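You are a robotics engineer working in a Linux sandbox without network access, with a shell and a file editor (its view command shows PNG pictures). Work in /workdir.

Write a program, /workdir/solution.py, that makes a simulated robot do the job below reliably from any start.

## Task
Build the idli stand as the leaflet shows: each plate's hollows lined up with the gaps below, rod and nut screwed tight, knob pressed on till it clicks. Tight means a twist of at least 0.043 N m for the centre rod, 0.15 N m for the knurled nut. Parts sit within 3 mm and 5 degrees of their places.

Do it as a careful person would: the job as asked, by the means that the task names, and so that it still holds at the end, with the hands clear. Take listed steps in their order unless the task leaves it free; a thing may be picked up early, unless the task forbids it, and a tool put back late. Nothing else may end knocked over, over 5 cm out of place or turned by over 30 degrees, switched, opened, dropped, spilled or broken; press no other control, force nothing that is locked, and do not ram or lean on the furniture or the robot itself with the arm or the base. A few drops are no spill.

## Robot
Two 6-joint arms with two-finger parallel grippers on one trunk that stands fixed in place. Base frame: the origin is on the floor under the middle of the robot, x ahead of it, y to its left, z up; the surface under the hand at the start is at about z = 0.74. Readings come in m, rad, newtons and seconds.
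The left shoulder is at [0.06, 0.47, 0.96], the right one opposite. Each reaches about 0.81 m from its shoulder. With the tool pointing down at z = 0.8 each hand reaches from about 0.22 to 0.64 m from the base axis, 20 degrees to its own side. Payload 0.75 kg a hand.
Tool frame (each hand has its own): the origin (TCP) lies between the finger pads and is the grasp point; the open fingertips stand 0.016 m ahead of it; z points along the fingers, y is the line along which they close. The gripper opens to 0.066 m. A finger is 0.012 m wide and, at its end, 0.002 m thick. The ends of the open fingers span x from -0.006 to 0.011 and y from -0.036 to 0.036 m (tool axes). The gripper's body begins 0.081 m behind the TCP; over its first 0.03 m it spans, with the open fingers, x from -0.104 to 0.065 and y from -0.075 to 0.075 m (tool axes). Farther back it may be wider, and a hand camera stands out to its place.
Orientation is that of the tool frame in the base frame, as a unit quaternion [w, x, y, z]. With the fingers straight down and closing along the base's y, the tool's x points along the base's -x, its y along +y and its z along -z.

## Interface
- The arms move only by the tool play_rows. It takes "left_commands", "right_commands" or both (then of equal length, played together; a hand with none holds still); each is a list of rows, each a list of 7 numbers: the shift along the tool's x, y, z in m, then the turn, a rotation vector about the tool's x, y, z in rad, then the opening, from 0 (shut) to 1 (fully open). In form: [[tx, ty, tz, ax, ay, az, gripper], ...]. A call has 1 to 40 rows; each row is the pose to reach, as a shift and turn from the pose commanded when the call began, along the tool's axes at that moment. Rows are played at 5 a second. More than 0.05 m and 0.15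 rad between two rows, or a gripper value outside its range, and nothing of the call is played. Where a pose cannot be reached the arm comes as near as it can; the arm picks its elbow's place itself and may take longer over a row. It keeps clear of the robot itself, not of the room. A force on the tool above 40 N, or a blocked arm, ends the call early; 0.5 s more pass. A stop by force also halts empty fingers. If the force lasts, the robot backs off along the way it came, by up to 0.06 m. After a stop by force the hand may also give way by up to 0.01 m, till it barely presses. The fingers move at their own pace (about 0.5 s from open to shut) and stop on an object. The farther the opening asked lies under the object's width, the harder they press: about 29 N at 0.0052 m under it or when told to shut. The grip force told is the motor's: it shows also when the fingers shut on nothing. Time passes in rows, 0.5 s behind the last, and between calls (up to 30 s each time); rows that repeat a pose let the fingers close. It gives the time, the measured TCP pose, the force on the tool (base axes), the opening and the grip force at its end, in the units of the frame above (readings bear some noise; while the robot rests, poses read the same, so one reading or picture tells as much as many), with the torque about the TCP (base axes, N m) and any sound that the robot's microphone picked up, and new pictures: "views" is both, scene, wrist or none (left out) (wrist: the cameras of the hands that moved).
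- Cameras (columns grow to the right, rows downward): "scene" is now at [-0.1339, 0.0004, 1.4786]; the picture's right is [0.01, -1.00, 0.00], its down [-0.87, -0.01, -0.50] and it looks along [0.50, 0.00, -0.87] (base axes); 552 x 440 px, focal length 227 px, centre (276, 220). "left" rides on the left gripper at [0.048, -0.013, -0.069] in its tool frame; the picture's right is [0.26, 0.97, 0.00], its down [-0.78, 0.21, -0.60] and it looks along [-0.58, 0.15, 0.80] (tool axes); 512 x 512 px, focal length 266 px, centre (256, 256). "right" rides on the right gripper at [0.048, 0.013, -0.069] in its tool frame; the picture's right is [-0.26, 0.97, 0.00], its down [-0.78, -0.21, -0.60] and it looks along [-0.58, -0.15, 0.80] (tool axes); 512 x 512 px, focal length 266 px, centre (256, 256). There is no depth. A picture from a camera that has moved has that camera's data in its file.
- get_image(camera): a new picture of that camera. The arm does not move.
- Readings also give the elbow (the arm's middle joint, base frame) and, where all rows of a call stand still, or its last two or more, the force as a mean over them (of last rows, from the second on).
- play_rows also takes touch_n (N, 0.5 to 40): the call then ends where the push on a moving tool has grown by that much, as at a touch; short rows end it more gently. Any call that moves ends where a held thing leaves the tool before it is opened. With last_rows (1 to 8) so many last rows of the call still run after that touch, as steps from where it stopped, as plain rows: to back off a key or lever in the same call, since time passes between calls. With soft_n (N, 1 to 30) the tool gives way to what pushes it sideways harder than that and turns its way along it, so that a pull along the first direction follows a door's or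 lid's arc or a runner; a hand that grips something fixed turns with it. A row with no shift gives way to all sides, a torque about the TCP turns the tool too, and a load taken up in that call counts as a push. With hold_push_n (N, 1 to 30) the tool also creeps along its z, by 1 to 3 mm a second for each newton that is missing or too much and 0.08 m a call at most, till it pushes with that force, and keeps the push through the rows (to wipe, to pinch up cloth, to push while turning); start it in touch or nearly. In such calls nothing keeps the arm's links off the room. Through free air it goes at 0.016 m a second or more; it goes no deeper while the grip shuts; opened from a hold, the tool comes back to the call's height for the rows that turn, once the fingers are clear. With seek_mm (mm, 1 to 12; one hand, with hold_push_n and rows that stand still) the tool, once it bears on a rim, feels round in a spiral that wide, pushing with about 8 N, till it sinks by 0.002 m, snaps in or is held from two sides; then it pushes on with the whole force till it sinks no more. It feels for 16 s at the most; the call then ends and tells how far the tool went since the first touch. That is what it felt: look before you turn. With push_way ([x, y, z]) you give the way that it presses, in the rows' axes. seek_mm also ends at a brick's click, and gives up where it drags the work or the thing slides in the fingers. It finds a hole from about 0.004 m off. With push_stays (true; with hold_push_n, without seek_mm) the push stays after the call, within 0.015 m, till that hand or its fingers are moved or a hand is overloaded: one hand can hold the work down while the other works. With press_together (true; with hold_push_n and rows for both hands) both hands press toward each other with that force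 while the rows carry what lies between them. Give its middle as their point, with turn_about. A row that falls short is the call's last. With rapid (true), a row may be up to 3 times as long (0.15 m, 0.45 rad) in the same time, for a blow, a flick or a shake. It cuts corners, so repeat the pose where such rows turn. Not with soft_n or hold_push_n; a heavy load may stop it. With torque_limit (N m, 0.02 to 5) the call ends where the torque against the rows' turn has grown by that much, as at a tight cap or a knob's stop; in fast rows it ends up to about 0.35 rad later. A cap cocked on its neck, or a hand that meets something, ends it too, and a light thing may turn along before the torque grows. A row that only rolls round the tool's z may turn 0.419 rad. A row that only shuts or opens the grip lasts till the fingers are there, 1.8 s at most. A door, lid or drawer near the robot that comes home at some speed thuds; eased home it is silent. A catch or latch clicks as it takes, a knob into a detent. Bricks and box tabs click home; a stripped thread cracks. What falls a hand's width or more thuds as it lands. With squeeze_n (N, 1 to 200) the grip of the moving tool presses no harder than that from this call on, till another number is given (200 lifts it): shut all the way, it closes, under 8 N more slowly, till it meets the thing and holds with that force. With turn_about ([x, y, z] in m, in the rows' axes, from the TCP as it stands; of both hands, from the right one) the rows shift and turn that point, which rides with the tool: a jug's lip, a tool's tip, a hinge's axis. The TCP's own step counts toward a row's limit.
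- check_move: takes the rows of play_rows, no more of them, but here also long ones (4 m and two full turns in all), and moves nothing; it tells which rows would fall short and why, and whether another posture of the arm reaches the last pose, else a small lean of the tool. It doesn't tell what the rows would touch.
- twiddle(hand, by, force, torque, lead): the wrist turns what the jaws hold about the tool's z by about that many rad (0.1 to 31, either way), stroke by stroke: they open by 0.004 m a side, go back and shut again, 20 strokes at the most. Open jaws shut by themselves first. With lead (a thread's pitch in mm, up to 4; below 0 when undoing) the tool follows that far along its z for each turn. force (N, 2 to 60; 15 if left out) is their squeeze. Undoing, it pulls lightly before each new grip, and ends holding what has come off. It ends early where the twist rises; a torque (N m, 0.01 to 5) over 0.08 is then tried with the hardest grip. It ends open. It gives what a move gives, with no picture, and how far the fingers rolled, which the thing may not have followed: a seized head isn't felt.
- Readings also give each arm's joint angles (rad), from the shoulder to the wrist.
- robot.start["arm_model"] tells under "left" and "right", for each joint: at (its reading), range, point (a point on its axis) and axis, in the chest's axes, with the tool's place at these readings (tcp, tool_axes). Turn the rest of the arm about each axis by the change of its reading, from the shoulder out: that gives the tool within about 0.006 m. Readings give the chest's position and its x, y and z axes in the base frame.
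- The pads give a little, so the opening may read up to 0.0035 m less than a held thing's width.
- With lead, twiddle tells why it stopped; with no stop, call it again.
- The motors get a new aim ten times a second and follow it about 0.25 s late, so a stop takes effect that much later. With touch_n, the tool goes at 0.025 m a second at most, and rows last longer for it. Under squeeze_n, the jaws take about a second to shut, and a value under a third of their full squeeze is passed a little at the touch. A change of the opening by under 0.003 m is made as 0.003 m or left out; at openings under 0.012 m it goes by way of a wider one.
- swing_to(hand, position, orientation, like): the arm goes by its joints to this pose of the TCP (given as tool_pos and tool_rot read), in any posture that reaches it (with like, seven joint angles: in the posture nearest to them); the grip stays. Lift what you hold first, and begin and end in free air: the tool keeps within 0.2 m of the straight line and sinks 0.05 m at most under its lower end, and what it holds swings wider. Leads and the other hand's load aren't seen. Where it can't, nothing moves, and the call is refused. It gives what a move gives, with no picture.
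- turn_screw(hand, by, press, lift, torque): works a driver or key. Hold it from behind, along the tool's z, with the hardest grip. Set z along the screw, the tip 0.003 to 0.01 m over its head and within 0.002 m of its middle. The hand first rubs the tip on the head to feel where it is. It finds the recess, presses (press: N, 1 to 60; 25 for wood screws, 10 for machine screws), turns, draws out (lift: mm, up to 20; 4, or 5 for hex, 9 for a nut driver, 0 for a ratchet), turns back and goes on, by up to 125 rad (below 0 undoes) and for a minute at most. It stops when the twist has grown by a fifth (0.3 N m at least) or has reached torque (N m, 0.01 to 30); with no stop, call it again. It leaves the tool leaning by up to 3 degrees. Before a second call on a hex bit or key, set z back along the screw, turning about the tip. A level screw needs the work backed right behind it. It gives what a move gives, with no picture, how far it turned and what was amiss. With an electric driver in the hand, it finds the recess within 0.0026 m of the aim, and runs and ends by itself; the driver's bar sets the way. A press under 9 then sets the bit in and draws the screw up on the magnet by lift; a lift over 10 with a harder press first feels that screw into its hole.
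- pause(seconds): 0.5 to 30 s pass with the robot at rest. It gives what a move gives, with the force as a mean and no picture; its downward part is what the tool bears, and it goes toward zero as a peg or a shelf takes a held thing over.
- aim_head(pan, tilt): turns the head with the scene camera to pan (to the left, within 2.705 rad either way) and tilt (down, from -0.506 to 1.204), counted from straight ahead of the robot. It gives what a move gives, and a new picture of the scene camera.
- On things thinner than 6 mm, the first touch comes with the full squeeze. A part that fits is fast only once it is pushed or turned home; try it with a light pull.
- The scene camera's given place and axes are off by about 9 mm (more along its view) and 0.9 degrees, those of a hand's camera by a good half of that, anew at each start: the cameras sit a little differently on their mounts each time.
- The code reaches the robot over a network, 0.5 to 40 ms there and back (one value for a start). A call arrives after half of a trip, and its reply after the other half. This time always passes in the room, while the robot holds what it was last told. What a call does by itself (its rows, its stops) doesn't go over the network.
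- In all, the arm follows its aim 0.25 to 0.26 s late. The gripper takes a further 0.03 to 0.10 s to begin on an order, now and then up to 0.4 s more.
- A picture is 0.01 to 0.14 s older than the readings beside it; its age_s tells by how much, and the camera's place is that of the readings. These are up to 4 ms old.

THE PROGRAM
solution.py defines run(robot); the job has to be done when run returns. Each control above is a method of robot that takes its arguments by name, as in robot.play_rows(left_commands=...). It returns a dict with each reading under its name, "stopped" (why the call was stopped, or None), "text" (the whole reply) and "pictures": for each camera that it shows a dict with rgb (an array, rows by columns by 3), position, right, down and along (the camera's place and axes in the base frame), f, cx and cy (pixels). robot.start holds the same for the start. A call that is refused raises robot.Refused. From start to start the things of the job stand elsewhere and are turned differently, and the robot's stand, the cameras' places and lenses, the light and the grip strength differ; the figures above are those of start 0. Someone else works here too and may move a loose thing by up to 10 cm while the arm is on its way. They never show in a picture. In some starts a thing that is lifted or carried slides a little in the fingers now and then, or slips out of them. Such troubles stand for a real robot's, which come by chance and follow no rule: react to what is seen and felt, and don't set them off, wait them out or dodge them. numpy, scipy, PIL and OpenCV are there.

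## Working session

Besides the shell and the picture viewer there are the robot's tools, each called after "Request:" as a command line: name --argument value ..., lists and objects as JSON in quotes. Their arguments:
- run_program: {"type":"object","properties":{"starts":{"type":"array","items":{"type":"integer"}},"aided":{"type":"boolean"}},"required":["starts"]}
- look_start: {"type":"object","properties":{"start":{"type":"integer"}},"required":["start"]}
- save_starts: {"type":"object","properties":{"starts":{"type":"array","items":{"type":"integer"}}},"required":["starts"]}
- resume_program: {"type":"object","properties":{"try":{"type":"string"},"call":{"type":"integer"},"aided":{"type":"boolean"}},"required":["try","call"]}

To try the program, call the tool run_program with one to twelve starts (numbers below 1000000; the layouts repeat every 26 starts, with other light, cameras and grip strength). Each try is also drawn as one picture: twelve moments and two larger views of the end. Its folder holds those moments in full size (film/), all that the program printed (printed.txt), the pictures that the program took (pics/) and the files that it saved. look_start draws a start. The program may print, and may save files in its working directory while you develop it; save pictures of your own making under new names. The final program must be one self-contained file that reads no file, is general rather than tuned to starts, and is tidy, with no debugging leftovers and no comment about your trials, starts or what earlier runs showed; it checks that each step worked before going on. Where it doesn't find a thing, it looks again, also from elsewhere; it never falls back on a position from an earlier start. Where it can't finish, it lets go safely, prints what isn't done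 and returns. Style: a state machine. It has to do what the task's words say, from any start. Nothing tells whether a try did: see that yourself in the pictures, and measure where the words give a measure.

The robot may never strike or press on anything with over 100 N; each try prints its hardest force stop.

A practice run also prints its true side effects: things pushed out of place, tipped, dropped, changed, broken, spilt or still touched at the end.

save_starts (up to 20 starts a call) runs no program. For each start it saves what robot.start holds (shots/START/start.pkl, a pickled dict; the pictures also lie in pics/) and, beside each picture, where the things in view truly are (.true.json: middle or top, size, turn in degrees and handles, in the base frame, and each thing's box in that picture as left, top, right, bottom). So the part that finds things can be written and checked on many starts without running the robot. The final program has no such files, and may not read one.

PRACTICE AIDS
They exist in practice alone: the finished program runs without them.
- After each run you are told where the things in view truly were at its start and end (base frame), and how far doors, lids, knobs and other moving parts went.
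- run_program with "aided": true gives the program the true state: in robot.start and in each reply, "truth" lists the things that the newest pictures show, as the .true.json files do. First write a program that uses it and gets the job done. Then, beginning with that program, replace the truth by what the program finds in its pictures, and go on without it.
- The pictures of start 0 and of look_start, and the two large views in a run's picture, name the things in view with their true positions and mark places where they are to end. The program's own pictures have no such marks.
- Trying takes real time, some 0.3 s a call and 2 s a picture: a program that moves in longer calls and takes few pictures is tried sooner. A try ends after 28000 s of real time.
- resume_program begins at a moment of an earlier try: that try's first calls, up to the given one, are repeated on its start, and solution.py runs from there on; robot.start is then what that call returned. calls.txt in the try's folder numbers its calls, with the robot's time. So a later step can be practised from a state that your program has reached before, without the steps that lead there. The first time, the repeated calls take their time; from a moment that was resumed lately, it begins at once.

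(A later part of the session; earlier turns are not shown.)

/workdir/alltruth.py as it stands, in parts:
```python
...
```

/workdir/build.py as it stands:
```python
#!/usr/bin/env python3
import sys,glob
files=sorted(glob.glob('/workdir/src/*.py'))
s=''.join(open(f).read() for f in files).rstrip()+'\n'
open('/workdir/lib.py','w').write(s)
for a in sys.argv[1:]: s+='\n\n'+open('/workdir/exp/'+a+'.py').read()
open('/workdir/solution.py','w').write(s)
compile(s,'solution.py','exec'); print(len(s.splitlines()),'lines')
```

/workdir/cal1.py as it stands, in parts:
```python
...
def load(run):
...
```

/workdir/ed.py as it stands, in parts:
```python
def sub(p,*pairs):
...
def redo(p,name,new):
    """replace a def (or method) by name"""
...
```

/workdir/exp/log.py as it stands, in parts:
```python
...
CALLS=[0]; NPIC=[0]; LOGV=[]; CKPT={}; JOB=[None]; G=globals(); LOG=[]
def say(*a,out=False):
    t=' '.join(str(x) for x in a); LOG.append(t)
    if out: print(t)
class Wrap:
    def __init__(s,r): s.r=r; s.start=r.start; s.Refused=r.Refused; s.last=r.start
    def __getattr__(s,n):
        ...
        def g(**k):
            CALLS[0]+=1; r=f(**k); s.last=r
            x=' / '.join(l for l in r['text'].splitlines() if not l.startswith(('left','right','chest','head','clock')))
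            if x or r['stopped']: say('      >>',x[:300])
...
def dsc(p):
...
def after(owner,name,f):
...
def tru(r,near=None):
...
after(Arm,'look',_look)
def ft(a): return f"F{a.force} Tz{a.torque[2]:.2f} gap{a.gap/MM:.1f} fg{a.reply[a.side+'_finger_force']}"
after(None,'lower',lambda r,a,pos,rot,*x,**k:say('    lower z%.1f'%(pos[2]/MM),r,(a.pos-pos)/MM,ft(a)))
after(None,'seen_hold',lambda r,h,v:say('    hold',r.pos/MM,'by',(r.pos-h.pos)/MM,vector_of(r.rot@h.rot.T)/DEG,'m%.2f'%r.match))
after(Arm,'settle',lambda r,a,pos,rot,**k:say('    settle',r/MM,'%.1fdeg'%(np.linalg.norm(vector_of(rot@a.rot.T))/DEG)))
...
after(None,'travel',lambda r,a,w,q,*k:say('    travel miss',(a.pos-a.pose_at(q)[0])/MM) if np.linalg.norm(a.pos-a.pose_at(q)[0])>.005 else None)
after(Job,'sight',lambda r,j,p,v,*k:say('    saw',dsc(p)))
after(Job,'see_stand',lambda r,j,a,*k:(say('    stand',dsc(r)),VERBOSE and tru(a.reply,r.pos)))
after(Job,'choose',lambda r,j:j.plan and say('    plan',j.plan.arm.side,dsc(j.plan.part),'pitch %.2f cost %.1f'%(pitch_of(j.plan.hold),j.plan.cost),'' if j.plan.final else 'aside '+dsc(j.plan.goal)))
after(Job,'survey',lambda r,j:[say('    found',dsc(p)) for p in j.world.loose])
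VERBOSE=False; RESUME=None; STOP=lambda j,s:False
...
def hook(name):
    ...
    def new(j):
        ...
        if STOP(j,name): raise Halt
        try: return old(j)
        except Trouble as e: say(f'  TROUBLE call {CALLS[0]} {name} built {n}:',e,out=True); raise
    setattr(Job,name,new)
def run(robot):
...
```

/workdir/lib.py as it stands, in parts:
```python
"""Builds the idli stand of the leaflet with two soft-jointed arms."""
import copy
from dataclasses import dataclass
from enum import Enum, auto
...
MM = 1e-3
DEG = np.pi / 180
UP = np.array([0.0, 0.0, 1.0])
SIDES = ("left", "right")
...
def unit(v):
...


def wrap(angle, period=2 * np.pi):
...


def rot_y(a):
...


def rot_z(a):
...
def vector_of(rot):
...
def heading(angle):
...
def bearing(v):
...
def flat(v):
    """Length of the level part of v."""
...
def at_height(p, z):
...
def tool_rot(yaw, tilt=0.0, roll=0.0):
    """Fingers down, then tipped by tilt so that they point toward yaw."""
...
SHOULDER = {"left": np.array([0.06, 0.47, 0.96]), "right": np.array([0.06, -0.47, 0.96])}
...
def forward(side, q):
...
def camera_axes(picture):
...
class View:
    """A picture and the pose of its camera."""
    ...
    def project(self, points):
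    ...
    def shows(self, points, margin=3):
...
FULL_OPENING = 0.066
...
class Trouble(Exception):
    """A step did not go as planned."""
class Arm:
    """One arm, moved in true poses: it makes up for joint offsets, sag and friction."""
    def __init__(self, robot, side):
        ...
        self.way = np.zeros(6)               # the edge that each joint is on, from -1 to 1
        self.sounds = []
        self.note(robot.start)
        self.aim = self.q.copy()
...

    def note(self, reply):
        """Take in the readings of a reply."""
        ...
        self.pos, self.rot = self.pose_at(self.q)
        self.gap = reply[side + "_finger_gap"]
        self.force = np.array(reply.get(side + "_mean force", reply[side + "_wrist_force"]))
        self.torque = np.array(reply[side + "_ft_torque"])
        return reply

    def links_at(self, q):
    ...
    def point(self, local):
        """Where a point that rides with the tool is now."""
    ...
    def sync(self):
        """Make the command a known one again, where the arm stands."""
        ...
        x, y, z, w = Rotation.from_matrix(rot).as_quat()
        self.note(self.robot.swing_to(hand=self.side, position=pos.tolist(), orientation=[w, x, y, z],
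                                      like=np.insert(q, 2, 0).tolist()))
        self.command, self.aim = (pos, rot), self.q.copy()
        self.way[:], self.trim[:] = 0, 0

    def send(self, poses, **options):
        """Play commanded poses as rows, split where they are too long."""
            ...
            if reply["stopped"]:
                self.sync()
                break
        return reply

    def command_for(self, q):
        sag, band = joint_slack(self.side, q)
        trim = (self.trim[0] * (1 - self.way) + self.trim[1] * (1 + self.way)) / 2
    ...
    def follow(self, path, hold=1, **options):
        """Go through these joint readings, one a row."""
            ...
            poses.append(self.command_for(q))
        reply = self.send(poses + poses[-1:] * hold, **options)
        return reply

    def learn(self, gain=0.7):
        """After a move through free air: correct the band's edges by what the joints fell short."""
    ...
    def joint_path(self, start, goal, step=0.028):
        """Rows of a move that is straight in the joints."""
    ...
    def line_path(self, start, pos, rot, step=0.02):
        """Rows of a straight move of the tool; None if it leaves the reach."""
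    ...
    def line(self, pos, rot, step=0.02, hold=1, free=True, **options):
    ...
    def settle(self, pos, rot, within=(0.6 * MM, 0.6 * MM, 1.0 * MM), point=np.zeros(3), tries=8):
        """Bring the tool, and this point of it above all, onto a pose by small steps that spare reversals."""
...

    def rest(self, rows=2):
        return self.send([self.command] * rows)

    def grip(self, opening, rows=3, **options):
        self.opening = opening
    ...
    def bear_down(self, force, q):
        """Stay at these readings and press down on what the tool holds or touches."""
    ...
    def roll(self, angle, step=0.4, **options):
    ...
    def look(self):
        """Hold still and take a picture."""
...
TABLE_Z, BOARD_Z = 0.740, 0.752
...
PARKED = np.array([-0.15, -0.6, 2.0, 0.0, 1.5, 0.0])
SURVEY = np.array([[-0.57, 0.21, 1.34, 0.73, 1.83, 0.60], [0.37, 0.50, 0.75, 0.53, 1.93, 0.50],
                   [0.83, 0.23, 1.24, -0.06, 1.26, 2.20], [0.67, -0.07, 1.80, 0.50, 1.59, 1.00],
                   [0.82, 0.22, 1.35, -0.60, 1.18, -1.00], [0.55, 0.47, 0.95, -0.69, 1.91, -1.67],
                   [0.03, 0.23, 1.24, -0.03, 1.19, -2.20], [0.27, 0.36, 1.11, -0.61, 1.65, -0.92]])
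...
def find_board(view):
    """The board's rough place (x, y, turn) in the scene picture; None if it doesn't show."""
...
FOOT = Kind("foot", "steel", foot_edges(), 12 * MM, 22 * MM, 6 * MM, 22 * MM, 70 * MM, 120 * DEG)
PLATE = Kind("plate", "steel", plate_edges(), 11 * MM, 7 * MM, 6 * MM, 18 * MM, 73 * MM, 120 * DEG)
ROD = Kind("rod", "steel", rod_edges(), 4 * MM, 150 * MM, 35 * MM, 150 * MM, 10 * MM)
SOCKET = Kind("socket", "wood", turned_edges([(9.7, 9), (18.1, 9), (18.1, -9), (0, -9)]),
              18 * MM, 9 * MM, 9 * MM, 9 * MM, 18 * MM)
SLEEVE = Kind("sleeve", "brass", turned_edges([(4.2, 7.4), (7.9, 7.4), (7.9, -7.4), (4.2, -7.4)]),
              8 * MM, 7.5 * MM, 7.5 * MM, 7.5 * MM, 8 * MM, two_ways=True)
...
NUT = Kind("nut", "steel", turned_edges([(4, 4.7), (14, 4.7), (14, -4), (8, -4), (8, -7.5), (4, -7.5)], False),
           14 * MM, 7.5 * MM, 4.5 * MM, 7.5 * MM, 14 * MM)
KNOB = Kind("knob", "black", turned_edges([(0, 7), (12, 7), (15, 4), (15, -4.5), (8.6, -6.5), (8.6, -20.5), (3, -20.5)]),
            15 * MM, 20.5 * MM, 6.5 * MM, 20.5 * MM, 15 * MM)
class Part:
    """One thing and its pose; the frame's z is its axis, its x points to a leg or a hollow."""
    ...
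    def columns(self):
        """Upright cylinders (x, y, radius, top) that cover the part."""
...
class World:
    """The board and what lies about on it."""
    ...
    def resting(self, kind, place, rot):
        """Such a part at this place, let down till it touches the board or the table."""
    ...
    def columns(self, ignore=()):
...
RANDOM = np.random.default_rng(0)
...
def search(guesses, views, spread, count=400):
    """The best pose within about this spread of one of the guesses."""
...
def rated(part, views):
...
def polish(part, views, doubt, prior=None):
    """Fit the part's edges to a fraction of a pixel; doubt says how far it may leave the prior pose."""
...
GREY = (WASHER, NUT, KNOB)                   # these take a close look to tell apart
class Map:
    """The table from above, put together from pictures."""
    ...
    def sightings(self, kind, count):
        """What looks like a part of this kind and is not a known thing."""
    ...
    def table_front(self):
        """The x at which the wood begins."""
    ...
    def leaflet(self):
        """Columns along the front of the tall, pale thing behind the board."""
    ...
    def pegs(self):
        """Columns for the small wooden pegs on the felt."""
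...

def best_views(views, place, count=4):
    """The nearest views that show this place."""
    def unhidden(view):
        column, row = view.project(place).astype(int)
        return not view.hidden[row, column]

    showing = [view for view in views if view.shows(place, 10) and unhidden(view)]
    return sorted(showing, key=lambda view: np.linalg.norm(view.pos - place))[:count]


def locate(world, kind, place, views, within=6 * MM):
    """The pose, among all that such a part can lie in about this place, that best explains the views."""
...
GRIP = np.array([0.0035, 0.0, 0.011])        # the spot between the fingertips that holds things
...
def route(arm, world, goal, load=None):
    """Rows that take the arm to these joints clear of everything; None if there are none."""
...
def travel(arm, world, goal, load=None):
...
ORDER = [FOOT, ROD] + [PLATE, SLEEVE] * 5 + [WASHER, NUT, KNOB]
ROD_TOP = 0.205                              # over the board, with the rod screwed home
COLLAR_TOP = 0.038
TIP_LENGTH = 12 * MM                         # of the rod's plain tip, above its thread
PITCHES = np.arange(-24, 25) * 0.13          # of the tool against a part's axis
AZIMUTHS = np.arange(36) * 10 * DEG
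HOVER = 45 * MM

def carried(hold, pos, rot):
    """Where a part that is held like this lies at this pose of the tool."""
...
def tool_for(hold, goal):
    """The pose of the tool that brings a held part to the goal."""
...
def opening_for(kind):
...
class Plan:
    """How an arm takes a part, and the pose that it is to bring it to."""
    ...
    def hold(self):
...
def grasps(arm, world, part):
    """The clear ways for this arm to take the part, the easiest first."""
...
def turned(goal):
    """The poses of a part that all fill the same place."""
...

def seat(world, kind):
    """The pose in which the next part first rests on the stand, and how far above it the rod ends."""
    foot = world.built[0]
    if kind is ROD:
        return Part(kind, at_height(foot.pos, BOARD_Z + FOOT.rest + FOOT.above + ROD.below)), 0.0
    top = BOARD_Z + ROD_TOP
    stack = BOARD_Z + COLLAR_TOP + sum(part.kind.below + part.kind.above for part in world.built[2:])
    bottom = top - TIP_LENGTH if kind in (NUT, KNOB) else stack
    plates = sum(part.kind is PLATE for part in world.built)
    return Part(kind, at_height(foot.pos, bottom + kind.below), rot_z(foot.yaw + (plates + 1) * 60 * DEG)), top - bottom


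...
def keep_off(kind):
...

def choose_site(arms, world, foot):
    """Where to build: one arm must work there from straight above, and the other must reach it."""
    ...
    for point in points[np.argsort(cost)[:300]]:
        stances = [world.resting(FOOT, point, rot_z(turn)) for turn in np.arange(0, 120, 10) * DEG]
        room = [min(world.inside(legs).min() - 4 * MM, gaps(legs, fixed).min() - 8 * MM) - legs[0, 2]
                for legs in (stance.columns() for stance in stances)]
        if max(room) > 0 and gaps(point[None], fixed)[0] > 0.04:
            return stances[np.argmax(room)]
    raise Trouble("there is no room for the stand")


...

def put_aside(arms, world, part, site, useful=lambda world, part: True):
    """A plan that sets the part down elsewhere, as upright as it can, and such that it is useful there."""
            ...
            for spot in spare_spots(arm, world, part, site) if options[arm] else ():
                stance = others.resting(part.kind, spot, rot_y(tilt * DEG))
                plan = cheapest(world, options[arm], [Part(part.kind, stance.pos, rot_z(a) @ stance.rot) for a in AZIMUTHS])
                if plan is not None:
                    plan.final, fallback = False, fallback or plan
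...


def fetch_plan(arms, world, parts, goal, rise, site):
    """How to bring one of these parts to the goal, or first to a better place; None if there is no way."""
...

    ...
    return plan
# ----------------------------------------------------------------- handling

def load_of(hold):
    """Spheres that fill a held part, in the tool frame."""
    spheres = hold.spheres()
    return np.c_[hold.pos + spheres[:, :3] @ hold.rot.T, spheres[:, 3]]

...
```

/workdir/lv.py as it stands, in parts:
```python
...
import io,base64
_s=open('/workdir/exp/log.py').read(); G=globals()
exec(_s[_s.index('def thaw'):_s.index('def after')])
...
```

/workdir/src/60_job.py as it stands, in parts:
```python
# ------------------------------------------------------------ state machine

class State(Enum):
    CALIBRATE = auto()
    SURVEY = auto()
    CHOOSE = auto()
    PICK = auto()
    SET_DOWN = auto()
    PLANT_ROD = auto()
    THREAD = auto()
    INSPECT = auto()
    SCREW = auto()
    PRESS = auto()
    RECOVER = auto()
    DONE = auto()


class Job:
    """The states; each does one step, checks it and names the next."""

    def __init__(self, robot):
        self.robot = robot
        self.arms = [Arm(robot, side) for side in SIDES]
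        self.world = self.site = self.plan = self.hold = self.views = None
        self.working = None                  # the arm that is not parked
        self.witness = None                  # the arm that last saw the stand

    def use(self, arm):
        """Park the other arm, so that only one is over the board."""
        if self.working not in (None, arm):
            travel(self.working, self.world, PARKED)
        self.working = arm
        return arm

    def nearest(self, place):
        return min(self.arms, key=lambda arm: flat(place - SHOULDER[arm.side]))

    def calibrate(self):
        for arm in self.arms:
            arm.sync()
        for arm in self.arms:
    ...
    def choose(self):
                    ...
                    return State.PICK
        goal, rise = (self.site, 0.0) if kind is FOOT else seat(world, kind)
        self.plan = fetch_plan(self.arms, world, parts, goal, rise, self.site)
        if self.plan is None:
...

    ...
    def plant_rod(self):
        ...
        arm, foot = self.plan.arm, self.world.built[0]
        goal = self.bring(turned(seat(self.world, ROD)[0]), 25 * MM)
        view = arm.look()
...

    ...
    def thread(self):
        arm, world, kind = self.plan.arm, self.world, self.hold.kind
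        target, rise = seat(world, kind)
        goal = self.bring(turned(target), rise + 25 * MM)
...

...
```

```bash
cd /workdir
python3 - <<'EOF'
from ed import *
sub('20','''        self.sounds = []
''','''        self.heard = ""                      # the sounds since this was last cleared
''','''        self.gap = reply[side + "_finger_gap"]
        self.force = np.array(reply.get(side + "_mean force", reply[side + "_wrist_force"]))
        self.torque = np.array(reply[side + "_ft_torque"])
        return reply
''','''        self.gap = reply[side + "_finger_gap"]
        self.heard += str(reply.get("heard", ""))
        return reply
''','''        self.note(self.robot.swing_to(hand=self.side, position=pos.tolist(), orientation=[w, x, y, z],
                                      like=np.insert(q, 2, 0).tolist()))
''','''        with contextlib.suppress(self.robot.Refused):
            self.note(self.robot.swing_to(hand=self.side, position=pos.tolist(), orientation=[w, x, y, z],
                                          like=np.insert(q, 2, 0).tolist()))
''','''                self.sync()
                break
        return reply
''','''                self.sync()
                if "torque grew" in reply["text"]:
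                    break
                raise Trouble("the %s arm was stopped: %s" % (self.side, reply["stopped"]))
        return reply
''','''        reply = self.send(poses + poses[-1:] * hold, **options)
        return reply
''','''        return self.send(poses + poses[-1:] * hold, **options)
''','''    def rest(self, rows=2):
        return self.send([self.command] * rows)

''','')
sub('00','import copy\n','import contextlib\nimport copy\nimport itertools\n')
sub('45','''TIP_LENGTH = 12 * MM                         # of the rod's plain tip, above its thread
''','''TIP_LENGTH = 12 * MM                         # of the rod's plain tip, above its thread
THREAD_RUN = 7.5 * MM                        # from where a thread catches till it is home
KNOB_DEPTH = 9 * MM                          # how far the knob slips over the tip before it has to be pressed
''','''    bottom = top - TIP_LENGTH if kind in (NUT, KNOB) else stack
''','''    bottom = {NUT: stack + THREAD_RUN, KNOB: top - KNOB_DEPTH}.get(kind, stack)
''')
sub('exp/log.py','''def ft(a): return f"F{a.force} Tz{a.torque[2]:.2f} gap''','''def ft(a): return f"F{np.array(a.reply.get(a.side+'_mean force',a.reply[a.side+'_wrist_force']))} Tz{a.reply[a.side+'_ft_torque'][2]:.2f} gap''')
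EOF
python3 - <<'EOF'
exec(open('/workdir/lib.py').read())
for q in list(SURVEY)+[PARKED]:
    p,r=forward('left',q); print(p.round(3),r[:,2].round(2))
EOF
cat dv.py | head -40; cat sim.py
```

```text
[0.443 0.563 1.102] [ 0.14 -0.67 -0.73]
[0.459 0.214 1.114] [-0.24 -0.41 -0.88]
[0.409 0.105 1.086] [ 0.31 -0.26 -0.91]
[0.238 0.207 1.043] [-0.42 -0.28 -0.86]
[0.477 0.176 1.088] [ 0.64  0.08 -0.76]
[0.499 0.341 1.092] [ 0.13  0.63 -0.77]
[0.577 0.46  1.092] [ 0.46  0.01 -0.89]
[0.534 0.457 1.086] [ 0.16  0.55 -0.82]
[0.281 0.503 1.098] [ 0.24  0.04 -0.97]
exec(open('/workdir/lib.py').read())
import pickle,glob,sys,time
np.set_printoptions(precision=2,suppress=True,linewidth=170)
KN={'foot':FOOT,'rod':ROD,'plate':PLATE,'sleeve':SLEEVE,'washer':WASHER,'nut':NUT,'knob':KNOB}
import os
def fakearm(side,c):
    a=Arm.__new__(Arm); a.side=side; a.base_error=np.zeros(6); a.note=lambda r:None; a.reply=None; a.opening=a.gap=.066
    if isinstance(c,dict): a.__dict__.update(c)
    else: a.offsets,a.mount_error,a.mount=c[:3]
    return a
def calof(a): return {k:getattr(a,k) for k in ('offsets','base_error','mount_error','mount','gains')}
def loadv(run,recal=False):
    R=glob.glob('/workdir/runs/'+run+'*/log.pkl')[0][:-7]
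    D=pickle.load(open(R+'log.pkl','rb')); out=[]; D['s']=int(R.split('start')[-1][:-1]); D['R']=R
    if os.path.exists(R+'recal.pkl') and not recal: D['cal'],D['board']=pickle.load(open(R+'recal.pkl','rb'))
    D['A']={h:fakearm(h,c) for h,c in D['cal'].items()}
    F=[f for f in sorted(glob.glob(R+'pics/*.png'),key=lambda f:int(f.split('/')[-1].split('_')[0])) if 'scene' not in f and '/000_' not in f]
    for e in D['views']:
        if e['rgb'] is None: e['rgb']=cv2.imread(F[e['n']])[...,::-1].copy(); assert e['side'] in F[e['n']]
        v=View(dict(rgb=e['rgb'],f=e['f'],cx=256,cy=256),e['pos'],e['axes']); v.tag=e['tag']; v.side=e['side']; v.q=e['q']; v.gap=e['gap']; v.e=e; v.arm=D['A'][v.side]; out.append(v)
    if recal:
        for a in D['A'].values(): a.offsets,a.base_error,a.mount_error=np.zeros((3,6))
        for v in out: v.pos,v.axes=v.arm.camera_at(v.q)
        D['board'],res=calibrate(out[:16],D['board']*[1,1,0]+[.02,-.02,0]); print(run,'miss',round(res,3),D['board']*1e3,*[a.base_error[:5]*1e3 for a in D['A'].values()])
        pickle.dump(({h:calof(a) for h,a in D['A'].items()},D['board']),open(R+'recal.pkl','wb'))
    for v in out:
        if not hasattr(v.arm,'fingers'): v.arm.fingers=finger_mask(v)
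        v.pos,v.axes=v.arm.camera_at(v.q); v.hidden=v.arm.fingers; v.tool=v.arm.pose_at(v.q)
    return out,D
def show(v,p,half=None,size=250,label='',**kw):
    px,n,L,st=outline(p.kind,v,p.pos[None],p.rot[None]); px,L,st=px[0],L[0],st[0]
    return crop(v,p.pos,half or p.kind.extent*1.25+.008,size,label or f'{v.tag} {p.match:.2f}',[px[(L>0)&(abs(st)>.5)],px[(L>0)&(abs(st)<=.5)]],**kw)
def rect(v,c,ex,ey,hw,hh,px,grid=5,label=''):
    a=np.arange(-hw,hw,1/px)+.5/px; b=np.arange(-hh,hh,1/px)+.5/px
    X=np.array(c)+(a[None,:,None]*ex-b[:,None,None]*ey)*1e-3
    im=sample(v.rgb,v.project(X)); im=(255*(im/255.)**.7).astype(np.uint8)[...,::-1].copy()
    for i in range(-(hw//grid)*grid,hw,grid):
        for j in range(-(hh//grid)*grid,hh,grid):
            cv2.circle(im,(int((i+hw)*px),int((j+hh)*px)),1 if (i or j) else 2,(0,0,255) if (i and j) else (0,255,255),-1)
    cv2.putText(im,label,(3,12),0,.45,(0,255,255),1)
from dv import *
from alltruth import things
PEG=np.array([(-.065,.185),(-.107,.235),(-.1,-.13),(-.1,-.18),(-.1,-.23),(.01,-.2),(.09,-.18)])
def mk(s):
    T=things(s); b=[t for t in T if 'board' in t['name']][0]; W=World(np.array([*b['centre'][:2],(b['yaw']+90)*DEG])); B=at_height(W.board,0)
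    for t in T:
        if t is b: continue
        k=[k for n,k in KN.items() if n in t['name']][0]; c=np.array(t['centre']); y=t['yaw']*DEG
        p=Part(k,at_height(c,t['foot_top_z'][1]-k.above),rot_z(y+np.pi/2*(k is PLATE)-np.pi/2*(k is FOOT)))
        if k is FOOT: p.pos+=.0135*heading(y+np.pi/2)
        if t['tilt']:
            d=c-B; out=np.array([np.sign(d[0]),0,0]) if abs(d[0])-.17>abs(d[1])-.43 else np.array([0,np.sign(d[1]),0])
            p.rot=rot_of(np.cross(UP,out)*t['tilt']*DEG)@p.rot; p.pos[2]=c[2]+.008*(k is PLATE)
            if k is KNOB: p.pos[2]=.747
        W.loose.append(p)
    if not any(p.kind is WASHER for p in W.loose): W.loose.append(Part(WASHER,B+[0,-.135,.763]))
    W.posts=np.array([[*(B[:2]+p),.004,PEG_TOP] for p in PEG]+[[*(B[:2]+[-.1,.125]),.018,.77]]+[[max(.79,B[0]+.25),y,.02,1.03] for y in np.arange(-.1,.4,.02)])
    A=[]
    for h,sg in (('left',-1),('right',1)):
        M=np.array([[-.256*sg,.9667,0],[-.7753,-.2053*sg,-.5972],[-.5773,-.1532*sg,.8021]])
        a=fakearm(h,(np.zeros(6),np.zeros(6),(np.array([.0478,.0128*sg,-.0686]),M))); a.aim=PARKED.copy(); A.append(a)
    return W,A
def pitch(h): return np.arctan2(-h.rot[0,2],-h.rot[2,2])
def do(W,plan,rise=0):
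    a=plan.arm; h=plan.hold; txt=f" {plan.part.kind.name[:2]}{a.side[0].upper()}{pitch(h):.1f}/{plan.cost:.1f}"+('' if plan.final else '*')
    a.opening=a.gap=.066; q=a.joints_for(plan.pos+HOVER*UP,plan.rot)
    if route(a,W,q) is None: txt+='!r1'
    a.aim=q; W.loose.remove(plan.part); a.opening=a.gap=2*h.kind.radius
    pos,rot=tool_for(h,plan.goal); q=a.joints_for(pos+(rise+HOVER)*UP,rot); sp=h.spheres()
    if route(a,W,q,np.c_[h.pos+sp[:,:3]@h.rot.T,sp[:,3]]) is None: txt+='!r2'
    a.aim=q; (W.built if plan.final else W.loose).append(plan.goal); return txt
def sim(s):
    W,A=mk(s); t0=time.time(); foot=[p for p in W.loose if p.kind is FOOT][0]
    site=choose_site(A,W,foot); line=f"{s} site{(site.pos[:2]*1e3).round().astype(int)} {[round(flat(site.pos-SHOULDER[h]),2).item() for h in SIDES]}"
    for p in list(W.loose):
        if p.kind not in (FOOT,ROD) and flat(p.pos-site.pos)<keep_off(p.kind):
            plan=put_aside(A,W,p,site)
            line+=do(W,plan) if plan else ' NOCLEAR'
    line+=' |'
    for kind in ORDER:
        parts=[p for p in W.loose if p.kind is kind]
        goal,rise=(site,0) if kind is FOOT else seat(W,kind)
        if not parts: line+=' -'; W.built.append(goal); continue
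        for _ in range(4):
            plan=fetch_plan(A,W,[p for p in W.loose if p.kind is kind],goal,rise,site)
            if plan is None: line+=' FAIL'+kind.name; W.built.append(goal); break
            line+=do(W,plan,rise*plan.final)
            if plan.final: break
        else: W.built.append(goal)
        if kind is ROD: W.built[1].pos[2]-=.008
    print(line,f'{time.time()-t0:.0f}s',flush=True)
if __name__=='__main__':
    for s in eval(sys.argv[1]): sim(s)
```

```bash
cd /workdir && python3 - <<'EOF'
from ed import *
redo('50','let_go','''
def let_go(arm):
    """Ease off, open the fingers and draw them clear."""
    arm.bear_down(0, arm.q)
    if not arm.opening:
        arm.grip(arm.gap + 16 * MM)
    back = unit(UP - arm.rot[:, 2]) if arm.rot[2, 2] > -0.9 else UP
    for way, distance in ((back, HOVER), (UP, HOVER), (UP, HOVER / 2)):
        path = arm.line_path(arm.aim, arm.pos + way * distance, arm.rot, step=0.012)
        if path:
            arm.follow(path)
            arm.learn()
            return


def stroke(arm, twist):
    """Screw what the fingers hold in by most of a turn, bearing down on it; gives the turn, and whether it is tight."""
    start = arm.rolled
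    arm.bear_down(8, arm.q)
    tight = bool(arm.roll(STROKE - start, torque_limit=twist)["stopped"])
    arm.bear_down(0, arm.q)
    return arm.rolled - start, tight
''')
sub('50','''# ----------------------------------------------------------------- handling
''','''# ----------------------------------------------------------------- handling

STROKE = 2.7                                 # how far the wrist rolls to either side when screwing
FINGER_END = np.array([9, 0, 16]) * MM       # the corner of the shut fingers that presses

''')
sub('45','''def fetch_plan(''','''def way_down(arm, world, hold, site):
    """A plan that puts a held part down on a free place, as upright as it can; None if there is none."""
    part = carried(hold, arm.pos, arm.rot)
    for tilt in (0,) if part.kind.period else (0, 90, -90, 180):
        for spot in spare_spots(arm, world, part, site):
            goals = stances(world, part.kind, spot, tilt * DEG)
            cost, goal = placing(arm, world, hold, goals)
            if goal is not None:
                return Plan(arm, part, arm.pos, arm.rot, cost, goal, goals, final=False)
    return None


def fetch_plan(''','''                stance = others.resting(part.kind, spot, rot_y(tilt * DEG))
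                plan = cheapest(world, options[arm], [Part(part.kind, stance.pos, rot_z(a) @ stance.rot) for a in AZIMUTHS])
''','''                plan = cheapest(world, options[arm], stances(world, part.kind, spot, tilt * DEG))
''','''def put_aside(''','''def stances(world, kind, spot, tilt):
    """The poses in which such a part can rest on this spot, tipped over by tilt."""
    stance = world.resting(kind, spot, rot_y(tilt))
    return [Part(kind, stance.pos, rot_z(a) @ stance.rot) for a in AZIMUTHS]


def put_aside(''','''        stances = [world.resting(FOOT, point, rot_z(turn)) for turn in np.arange(0, 120, 10) * DEG]
''','''        feet = stances(world, FOOT, point, 0.0)[:12]
''','''(stance.columns() for stance in stances)]''','''(foot.columns() for foot in feet)]''','return stances[np.argmax(room)]','return feet[np.argmax(room)]',
'def choose_site(arms, world, foot):','def choose_site(arms, world):')
sub('sim.py','choose_site(A,W,foot)','choose_site(A,W)')
sub('38','''def best_views(views, place, count=4):
    """The nearest views that show this place."""
    def unhidden(view):
        column, row = view.project(place).astype(int)
        return not view.hidden[row, column]

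    showing = [view for view in views if view.shows(place, 10) and unhidden(view)]
    return sorted(showing, key=lambda view: np.linalg.norm(view.pos - place))[:count]
''','''def hide(view, parts):
    """Mark the pixels that these parts cover as hidden."""
    mask = view.hidden.astype(np.uint8)
    for part in parts:
        spheres = part.spheres()
        centres = part.pos + spheres[:, :3] @ part.rot.T
        depths = (centres - view.pos) @ view.axes[2]
        for pixel, depth, radius in zip(view.project(centres), depths, spheres[:, 3] + 4 * MM):
            if depth > 0.03:
                cv2.circle(mask, pixel.round().astype(int).tolist(), int(1.3 * view.f * radius / depth) + 2, 1, -1)
    view.hidden = mask > 0
''')
open('src/60_job.py','w').write('''

# ------------------------------------------------------------ state machine

TIGHT = {ROD: 0.043, NUT: 0.15}              # N m
LEAD = 1.25 * MM                             # of both threads
LEAST_MATCH = 0.1
MOST_TROUBLES = 6


class State(Enum):
    CALIBRATE = auto()
    SURVEY = auto()
    CHOOSE = auto()
    PICK = auto()
    SET_DOWN = auto()
    PLANT_ROD = auto()
    THREAD = auto()
    INSPECT = auto()
    SCREW = auto()
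    PRESS = auto()
    RECOVER = auto()
    FINISH = auto()
    DONE = auto()


class Job:
    """The states; each does one step, checks it and names the next."""

    def __init__(self, robot):
        self.robot = robot
        self.arms = [Arm(robot, side) for side in SIDES]
        self.world = self.site = self.plan = self.hold = self.views = None
        self.working = None                  # the arm that is not parked
        self.witness = None                  # the arm that last saw the stand
        self.fast = []                       # the parts that have been screwed tight or pressed home
        self.rod_in_socket = True
        self.troubles = 0

    def use(self, arm):
        """Park the other arm, so that only one is over the board."""
        if self.working not in (None, arm):
            travel(self.working, self.world, PARKED)
            arm.sync()
        self.working = arm
        return arm

    def nearest(self, place):
        return min(self.arms, key=lambda arm: flat(place - SHOULDER[arm.side]))

    def calibrate(self):
        for arm in self.arms:
            arm.sync()
        for arm in self.arms:
            arm.follow(arm.joint_path(arm.aim, PARKED))
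        picture = self.robot.get_image(camera="scene")["pictures"]["scene"]
        board = find_board(View(picture, np.array(picture["position"]), camera_axes(picture)))
        self.views = []
        for arm in self.arms:
            for q in SURVEY:
                arm.follow(arm.joint_path(arm.aim, q))
                self.views.append(arm.look())
            arm.follow(arm.joint_path(arm.aim, PARKED))
        board, miss = calibrate(self.views, board)
        self.world = World(board)
        return State.SURVEY

    def tour(self):
        """Pictures of the whole table, each time from somewhat other places."""
        views = []
        for arm in sorted(self.arms, key=lambda arm: arm is not self.working):
            self.use(arm).opening = FULL_OPENING
            for q in SURVEY + RANDOM.uniform(-0.06, 0.06, SURVEY.shape):
                if route(arm, self.world, q):
                    travel(arm, self.world, q)
                    views.append(arm.look())
        return views

    def survey(self):
        """Find the fixtures and every part that is not yet built in."""
        world = self.world
        views, self.views = self.views or self.tour(), None
        for view in views:
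            hide(view, world.built)
        wanted, known = ORDER[len(world.built):], world.loose
        table = Map(world, views)
        world.front, world.loose, world.posts = table.table_front(), [], world.posts[:0]
        for kind in (PLATE, FOOT, SOCKET, SLEEVE):
            world.loose += table.sightings(kind, 1 if kind is SOCKET else wanted.count(kind))
        world.posts = table.leaflet()
        greys = table.sightings(NUT, sum(kind in wanted for kind in GREY))
        world.loose += greys
        world.posts = np.vstack([world.posts, table.pegs()])
        for socket in [part for part in world.loose if part.kind is SOCKET]:
            world.loose.remove(socket)
            world.posts = np.vstack([world.posts, [*socket.pos[:2], SOCKET.radius, socket.pos[2] + SOCKET.above]])
            world.loose += [Part(ROD, at_height(socket.pos, BOARD_Z + ROD.rest))] * self.rod_in_socket
        self.tell_apart(greys, [kind for kind in GREY if kind in wanted])
        return State.CHOOSE

    def tell_apart(self, guesses, kinds):
        """Look closely at the small grey things, and put the parts that they are in their stead."""
        world, fits = self.world, []
        for guess in sorted(guesses, key=lambda part: part.pos[1]):
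            arm = self.use(self.nearest(guess.pos))
            views = [look_at(arm, world, guess.pos, 0.15)]
            views.append(look_at(arm, world, guess.pos, 0.15, views[0]))
            fits.append({kind: locate(world, kind, guess.pos, views) for kind in kinds})
        choices = [[fit[kind] for fit, kind in zip(fits, order)] for order in itertools.permutations(kinds)]
        best = max(choices, key=lambda parts: sum(part.score for part in parts))
        world.loose = [part for part in world.loose if part not in guesses] + best

    def choose(self):
        """Decide what comes next."""
        world = self.world
        last = world.built[-1].kind if world.built else None
        if last in (ROD, NUT, KNOB) and last not in self.fast:
            return State.PRESS if last is KNOB else State.SCREW
        if last is KNOB:
            return State.FINISH
        self.site = self.site or choose_site(self.arms, world)
        for part in world.loose:
            if part.kind not in (FOOT, ROD) and flat(part.pos - self.site.pos) < keep_off(part.kind) - 5 * MM * (last is not None):
                self.plan = put_aside(self.arms, world, part, self.site)
                if self.plan:
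                    return State.PICK
        kind = ORDER[len(world.built)]
        parts = [part for part in world.loose if part.kind is kind]
        if not parts:
            raise Trouble("no %s is to be seen" % kind.name)
        goal, rise = (self.site, 0.0) if kind is FOOT else seat(world, kind)
        self.plan = fetch_plan(self.arms, world, parts, goal, rise, self.site)
        if self.plan is None:
            raise Trouble("there is no way to bring the %s" % kind.name)
        return State.PICK

    def see_stand(self, arm):
        """Look at the stand and take its place from its topmost wide part."""
        world = self.world
        wide = [part for part in world.built if part.kind.period][-1]
        view = look_at(arm, world, wide.pos, 0.21)
        seen = polish(search([wide], [view], [0.008, 0.008, 0, 0, 0, 0.2], 1200), [view], [0.003, 0.003, 0.4 * MM, 0, 0, 0.1])
        for part in world.built:
            part.pos = at_height(seen.pos, part.pos[2])
        wide.rot = seen.rot
        self.witness = arm
        return seen

    def sight(self, part, views):
        """Take the part's pose from these pictures; the newest has to show it."""
        seen = locate(self.world, SOCKET if part.kind is ROD else part.kind, part.pos, views)
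        part.match = rated(seen, views[-1:]).match
        if part.match < LEAST_MATCH:
            raise Trouble("the %s is not where it was" % part.kind.name)
        part.pos, part.rot = (at_height(seen.pos, part.pos[2]), part.rot) if part.kind is ROD else (seen.pos, seen.rot)

    def replan(self):
        """The same move, with the grasp fitted to the part's newest pose; None if it doesn't do any more."""
        old, arm, world = self.plan, self.plan.arm, self.world
        options = grasps(arm, world, old.part)
        for option in options:
            option.cost += 0.7 * np.linalg.norm(vector_of(old.rot.T @ option.rot))
        plan = cheapest(world, options, old.goals, old.rise)
        if plan is not None:
            plan.final, self.plan = old.final, plan
        return plan

    def pick(self):
        """Look at the part from afar and from just over it, take it and lift it."""
        world, part, arm = self.world, self.plan.part, self.use(self.plan.arm)
        if world.built and self.plan.final and self.witness is not arm:
            self.see_stand(arm)
        low = at_height(part.pos, min(part.pos[2], BOARD_Z + 0.02))
        views = [look_at(arm, world, low, {PLATE: 0.21, FOOT: 0.21, ROD: 0.26}.get(part.kind, 0.15))]
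        for _ in range(4):
            self.sight(part, views)
            plan = self.replan()
            if plan is None:
                if len(views) > 1:
                    return State.CHOOSE
                views.append(look_at(arm, world, low, 0.17, views[0]))
                continue
            hover = plan.pos + (HOVER + 15 * MM * (part.kind is ROD)) * UP
            if np.linalg.norm(hover - arm.pos) < 15 * MM and np.linalg.norm(vector_of(arm.rot.T @ plan.rot)) < 0.3:
                break
            arm.opening = opening_for(part.kind) + 20 * MM
            go_to(arm, world, hover, plan.rot)
            views = views[:2] + [arm.look()]
        else:
            raise Trouble("the pose of the %s is unclear" % part.kind.name)
        self.hold = close_on(arm, part, plan.pos, plan.rot)
        world.loose.remove(part)
        self.rod_in_socket &= part.kind is not ROD
        arm.heard = ""
        arm.line(arm.pos + HOVER * UP, arm.rot, step=0.01)
        check_hold(arm, part.kind)
        if not plan.final or part.kind is FOOT:
            return State.SET_DOWN
        return State.PLANT_ROD if part.kind is ROD else State.THREAD

    def bring(self, goals, rise):
        """Carry the held part to that far over the handiest of the goals, and see how it is held; gives this goal."""
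        arm = self.plan.arm
        _, goal = placing(arm, self.world, self.hold, goals, rise)
        if goal is None:
            raise Trouble("there is no way to place the %s" % self.hold.kind.name)
        pos, rot = tool_for(self.hold, goal)
        go_to(arm, self.world, pos + rise * UP, rot, self.hold)
        check_hold(arm, goal.kind)
        self.hold = seen_hold(self.hold, arm.look())
        return goal

    def set_down(self):
        """Put the held part on the board."""
        arm = self.plan.arm
        goal = self.bring(self.plan.goals, HOVER)
        pos, rot = tool_for(self.hold, goal)
        arm.line(pos + 6 * MM * UP, rot, step=0.012)
        arm.settle(pos + 5 * MM * UP, rot, within=(2 * MM,) * 3)
        lower(arm, pos - 1.5 * MM * UP, rot, step=3 * MM, lag=2 * MM)
        check_hold(arm, goal.kind)
        goal.pos = at_height(arm.point(self.hold.pos), goal.pos[2])
        self.hold = None
        (self.world.built if self.plan.final else self.world.loose).append(goal)
        let_go(arm)
        return State.INSPECT if self.plan.final else State.CHOOSE

    def plant_rod(self):
        """Set the rod's stud into the foot; it has caught when the foot rises with it."""
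        arm, foot = self.plan.arm, self.world.built[0]
        goal = self.bring(turned(seat(self.world, ROD)[0]), 25 * MM)
        for _ in range(5):
            goal.pos = at_height(foot.pos, goal.pos[2])
            pos, rot = tool_for(self.hold, goal)
            arm.line(pos + 5 * MM * UP, rot, step=0.012)
            arm.settle(pos + 4 * MM * UP, rot, point=self.hold.pos - self.hold.axis * ROD.below)
            lower(arm, pos - 3 * MM * UP, rot, lag=2 * MM)
            touched = arm.pos[2]
            arm.line(pos + 20 * MM * UP, rot, step=0.006)
            check_hold(arm, ROD)
            view = arm.look()
            down, up = (search([Part(FOOT, foot.pos + rise * UP, foot.rot)], [view], [0.006, 0.006, 0.001, 0.03, 0.03, 0.1], 1200)
                        for rise in (0, arm.pos[2] - touched))
            if up.score > down.score:
                lower(arm, pos - 1.5 * MM * UP, rot, step=4 * MM, lag=2 * MM)
                self.hold = None
                self.world.built.append(goal)
                let_go(arm)
                return State.SCREW
            foot.pos = at_height(down.pos, foot.pos[2])
            self.hold = seen_hold(self.hold, view)
        raise Trouble("the rod doesn't catch in the foot")

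    def thread(self):
        """Lower the held part over the rod's tip till it is felt to sit where it belongs."""
        arm, world, kind = self.plan.arm, self.world, self.hold.kind
        target, rise = seat(world, kind)
        goal = self.bring(turned(target), rise + 25 * MM)
        pos, rot = tool_for(self.hold, goal)
        arm.line(pos + (rise + 7 * MM) * UP, rot, step=0.012)
        arm.settle(pos + (rise + 6 * MM) * UP, rot, point=self.hold.pos - self.hold.axis * kind.below)
        if not work_down(arm, pos + (rise - 4 * MM) * UP, rot):
            raise Trouble("the %s doesn't go over the tip" % kind.name)
        if kind is not KNOB:
            work_down(arm, pos + max(rise - 30 * MM, 2 * MM) * UP, rot, 6 * MM)
        lower(arm, pos + 4 * MM * UP, rot, step=25 * MM, lag=6 * MM)
        lower(arm, pos - 5 * MM * UP, rot, step=3 * MM, lag=2 * MM)
        check_hold(arm, kind)
        if abs(arm.pos[2] - pos[2]) > 4.4 * MM:
            raise Trouble("the %s doesn't sit where it belongs" % kind.name)
        self.hold = None
        world.built.append(goal)
        let_go(arm)
        return State.INSPECT

    def inspect(self):
        self.see_stand(self.working)
        return State.CHOOSE

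    def screw(self):
        """Run the rod or the nut down, till two strokes in a row end at the twist that is asked for."""
        world, part = self.world, self.world.built[-1]
        arm = self.use(self.nearest(part.pos))
        if self.witness is not arm or part.kind is ROD:
            self.see_stand(arm)
        rot = tool_rot(bearing(part.pos - SHOULDER[arm.side]), 0, -STROKE)
        home = seat(World.before_last(world), part.kind)[0].pos[2] - THREAD_RUN
        reach = UP * (GRIP[2] + (8 * MM if part.kind is ROD else 1.5 * MM))
        arm.opening = 2 * part.kind.radius + 10 * MM
        go_to(arm, world, at_height(part.pos, BOARD_Z + ROD_TOP + 28 * MM), rot)
        arm.line(part.pos + reach + 3 * MM * UP, rot, step=0.008)
        tight_strokes = 0
        for _ in range(14):
            arm.settle(part.pos + reach, rot)
            arm.grip(0)
            check_hold(arm, part.kind)
            turn, tight = stroke(arm, 1.06 * TIGHT[part.kind])
            part.pos[2] = max(part.pos[2] - turn / (2 * np.pi) * LEAD, home)
            tight_strokes = tight_strokes + 1 if tight else 0
            if tight_strokes == 2:
                let_go(arm)
                if part.pos[2] - home > 2.5 * MM:
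                    raise Trouble("the %s jams before it is home" % part.kind.name)
                part.pos[2] = home
                self.fast.append(part.kind)
                return State.INSPECT
            arm.grip(2 * part.kind.radius + 10 * MM)
            arm.roll(-turn)
        raise Trouble("the %s doesn't get tight" % part.kind.name)

    def press(self):
        """Push on the knob with the shut fingers, harder and harder till it is heard to snap home."""
        knob = self.world.built[-1]
        arm = self.use(self.nearest(knob.pos))
        if self.witness is not arm:
            self.see_stand(arm)
        rot = tool_rot(bearing(knob.pos - SHOULDER[arm.side]), 0.3)
        pos = knob.pos + KNOB.above * UP - rot @ FINGER_END
        arm.opening = 0
        go_to(arm, self.world, pos + 25 * MM * UP, rot)
        arm.line(pos + 6 * MM * UP, rot, step=0.008)
        arm.settle(pos + 4 * MM * UP, rot, within=(1 * MM,) * 3)
        lower(arm, pos - 5 * MM * UP, rot, lag=2 * MM)
        touching = arm.q.copy()
        for force in (12, 16, 20, 24, 28):
            arm.bear_down(force, touching)
            if "snap" in arm.heard + self.plan.arm.heard:
                self.fast.append(KNOB)
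                let_go(arm)
                return State.CHOOSE
        raise Trouble("the knob doesn't click")

    def recover(self):
        """Draw back, put down what is still in the fingers, or else look at everything afresh."""
        arm, world = self.working, self.world
        self.witness = None
        if world is None:
            return State.CALIBRATE
        if self.hold and holds(arm, self.hold.kind):
            part = carried(self.hold, arm.pos, arm.rot)
            over_stand = len(world.built) > 1 and flat(part.pos - world.built[0].pos) < 0.02
            rise = BOARD_Z + (ROD_TOP if over_stand else 0.03) + part.kind.rest + 15 * MM - part.pos[2]
            arm.line(arm.pos + max(rise, 0) * UP, arm.rot, step=0.008)
            self.plan = way_down(arm, world, self.hold, self.site)
            if self.plan is None:
                raise Trouble("there is no place to put the %s down" % part.kind.name)
            return State.SET_DOWN
        self.hold = None
        if arm is not None:
            let_go(arm)
        return State.SURVEY

    def finish(self):
        """Take the hands out of the way, and tell what is left undone."""
        if KNOB not in self.fast:
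            built = len(self.world.built) if self.world else 0
            print("Not done:", ", ".join(kind.name for kind in ORDER[built:]))
        if self.working:
            with contextlib.suppress(Trouble):
                travel(self.working, self.world, PARKED)
        return State.DONE

    def run(self, state=State.CALIBRATE):
        while state is not State.DONE:
            try:
                state = getattr(self, state.name.lower())()
            except (Trouble, self.robot.Refused) as trouble:
                print("%s: %s" % (state.name, trouble))
                self.troubles += 1
                state = State.RECOVER if self.troubles <= MOST_TROUBLES else State.FINISH


def run(robot):
    Job(robot).run()
''')
sub('60','''        home = seat(World.before_last(world), part.kind)[0].pos[2] - THREAD_RUN
''','''        home = seat(world.built[:-1], part.kind)[0].pos[2] - THREAD_RUN
''','seat(world, kind)\n        self.plan','seat(world.built, kind)\n        self.plan','seat(self.world, ROD)','seat(self.world.built, ROD)','target, rise = seat(world, kind)','target, rise = seat(world.built, kind)')
sub('45','def seat(world, kind):','def seat(built, kind):','''    foot = world.built[0]
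''','''    foot = built[0]
''','for part in world.built[2:])','for part in built[2:])','PLATE for part in world.built)','PLATE for part in built)')
sub('sim.py','seat(W,kind)','seat(W.built,kind)')
EOF
./build.py log && grep -n "truth" -r runs/032_start5/log.txt | head -2; python3 - <<'EOF'
import pickle
D=pickle.load(open('/workdir/runs/032_start5/log.pkl','rb')); print(D['views'][3]['truth'][:2])
EOF
```

```text
1876 lines
[{'name': 'idli plate', 'centre': [0.436, 0.079, 0.791], 'size': [0.146, 0.146, 0.024], 'yaw': 38.0, 'tilt': 0, 'foot_top_z': [0.779, 0.803]}, {'name': 'idli plate', 'centre': [0.409, 0.345, 0.764], 'size': [0.146, 0.146, 0.024], 'yaw': -15.0, 'tilt': 0, 'foot_top_z': [0.752, 0.776]}]
```

```bash
cd /workdir && python3 - <<'EOF'
from ed import *
sub('60','wanted, known = ORDER[len(world.built):], world.loose','wanted = ORDER[len(world.built):]')
sub('exp/log.py','''def say(*a,out=False):
    t=' '.join(str(x) for x in a); LOG.append(t)
    if out: print(t)
''','''_print=print
def say(*a,out=False):
    t=' '.join(str(x) for x in a); LOG.append(t)
    if out: _print(t)
def print(*a):
    j=JOB[0]; say(f"  !! c{CALLS[0]} b{len(j.world.built) if j.world else 0}",*a,out=True)
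''','''        try: return old(j)
        except Trouble as e: say(f'  TROUBLE call {CALLS[0]} {name} built {n}:',e,out=True); raise
''','''        return old(j)
''','''after(Job,'sight',lambda r,j,p,v,*k:say('    saw',dsc(p)))
after(Job,'see_stand',lambda r,j,a,*k:(say('    stand',dsc(r)),VERBOSE and tru(a.reply,r.pos)))
''','''def err(p,reply):
    T=[t for t in reply.get('truth') or [] if p.kind.name in t['name'] and not (p.kind is ROD and 'board' in t['name'])]
    if not T: return ''
    def c(t): return np.array(t['centre'])+(.0135*heading((t['yaw']+90)*DEG) if p.kind is FOOT else 0)
    t=min(T,key=lambda t:np.linalg.norm((c(t)-p.pos+[0,0,.006*(p.kind is PLATE)])*[1,1,.5]))
    y=f" dy{wrap(p.yaw/DEG-t['yaw']-(90 if p.kind is PLATE else -90),120):.0f}" if p.kind.period else ''
    return f" ERR {((p.pos-c(t))/MM)[:2]}{y} tt{t['tilt']} z{t['foot_top_z']}"
after(Job,'sight',lambda r,j,p,v,*k:say('    saw',dsc(p),err(p,v[-1].arm.reply)))
after(Job,'see_stand',lambda r,j,a,*k:(say('    stand',dsc(r),err(r,a.reply)),VERBOSE and tru(a.reply,r.pos)))
''','''vector_of(r.rot@h.rot.T)/DEG,'m%.2f'%r.match))''','''vector_of(r.rot@h.rot.T)/DEG,'m%.2f'%r.match,err(carried(r,v.arm.pos,v.arm.rot),v.arm.reply)))''',
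'''            x=' / '.join(l for l in r['text'].splitlines() if not l.startswith(('left','right','chest','head','clock')))''',
'''            x=' / '.join(l for l in r['text'].splitlines() if not l.startswith(('left','right','chest','head','clock','stops so')))''',
'''after(Job,'survey',''','''after(None,'calibrate',lambda r,*a:say('    calibrated',r[0]/MM,'%.2f'%r[1]))
after(Job,'survey',''')
EOF
./build.py log
```

```text
1886 lines
```

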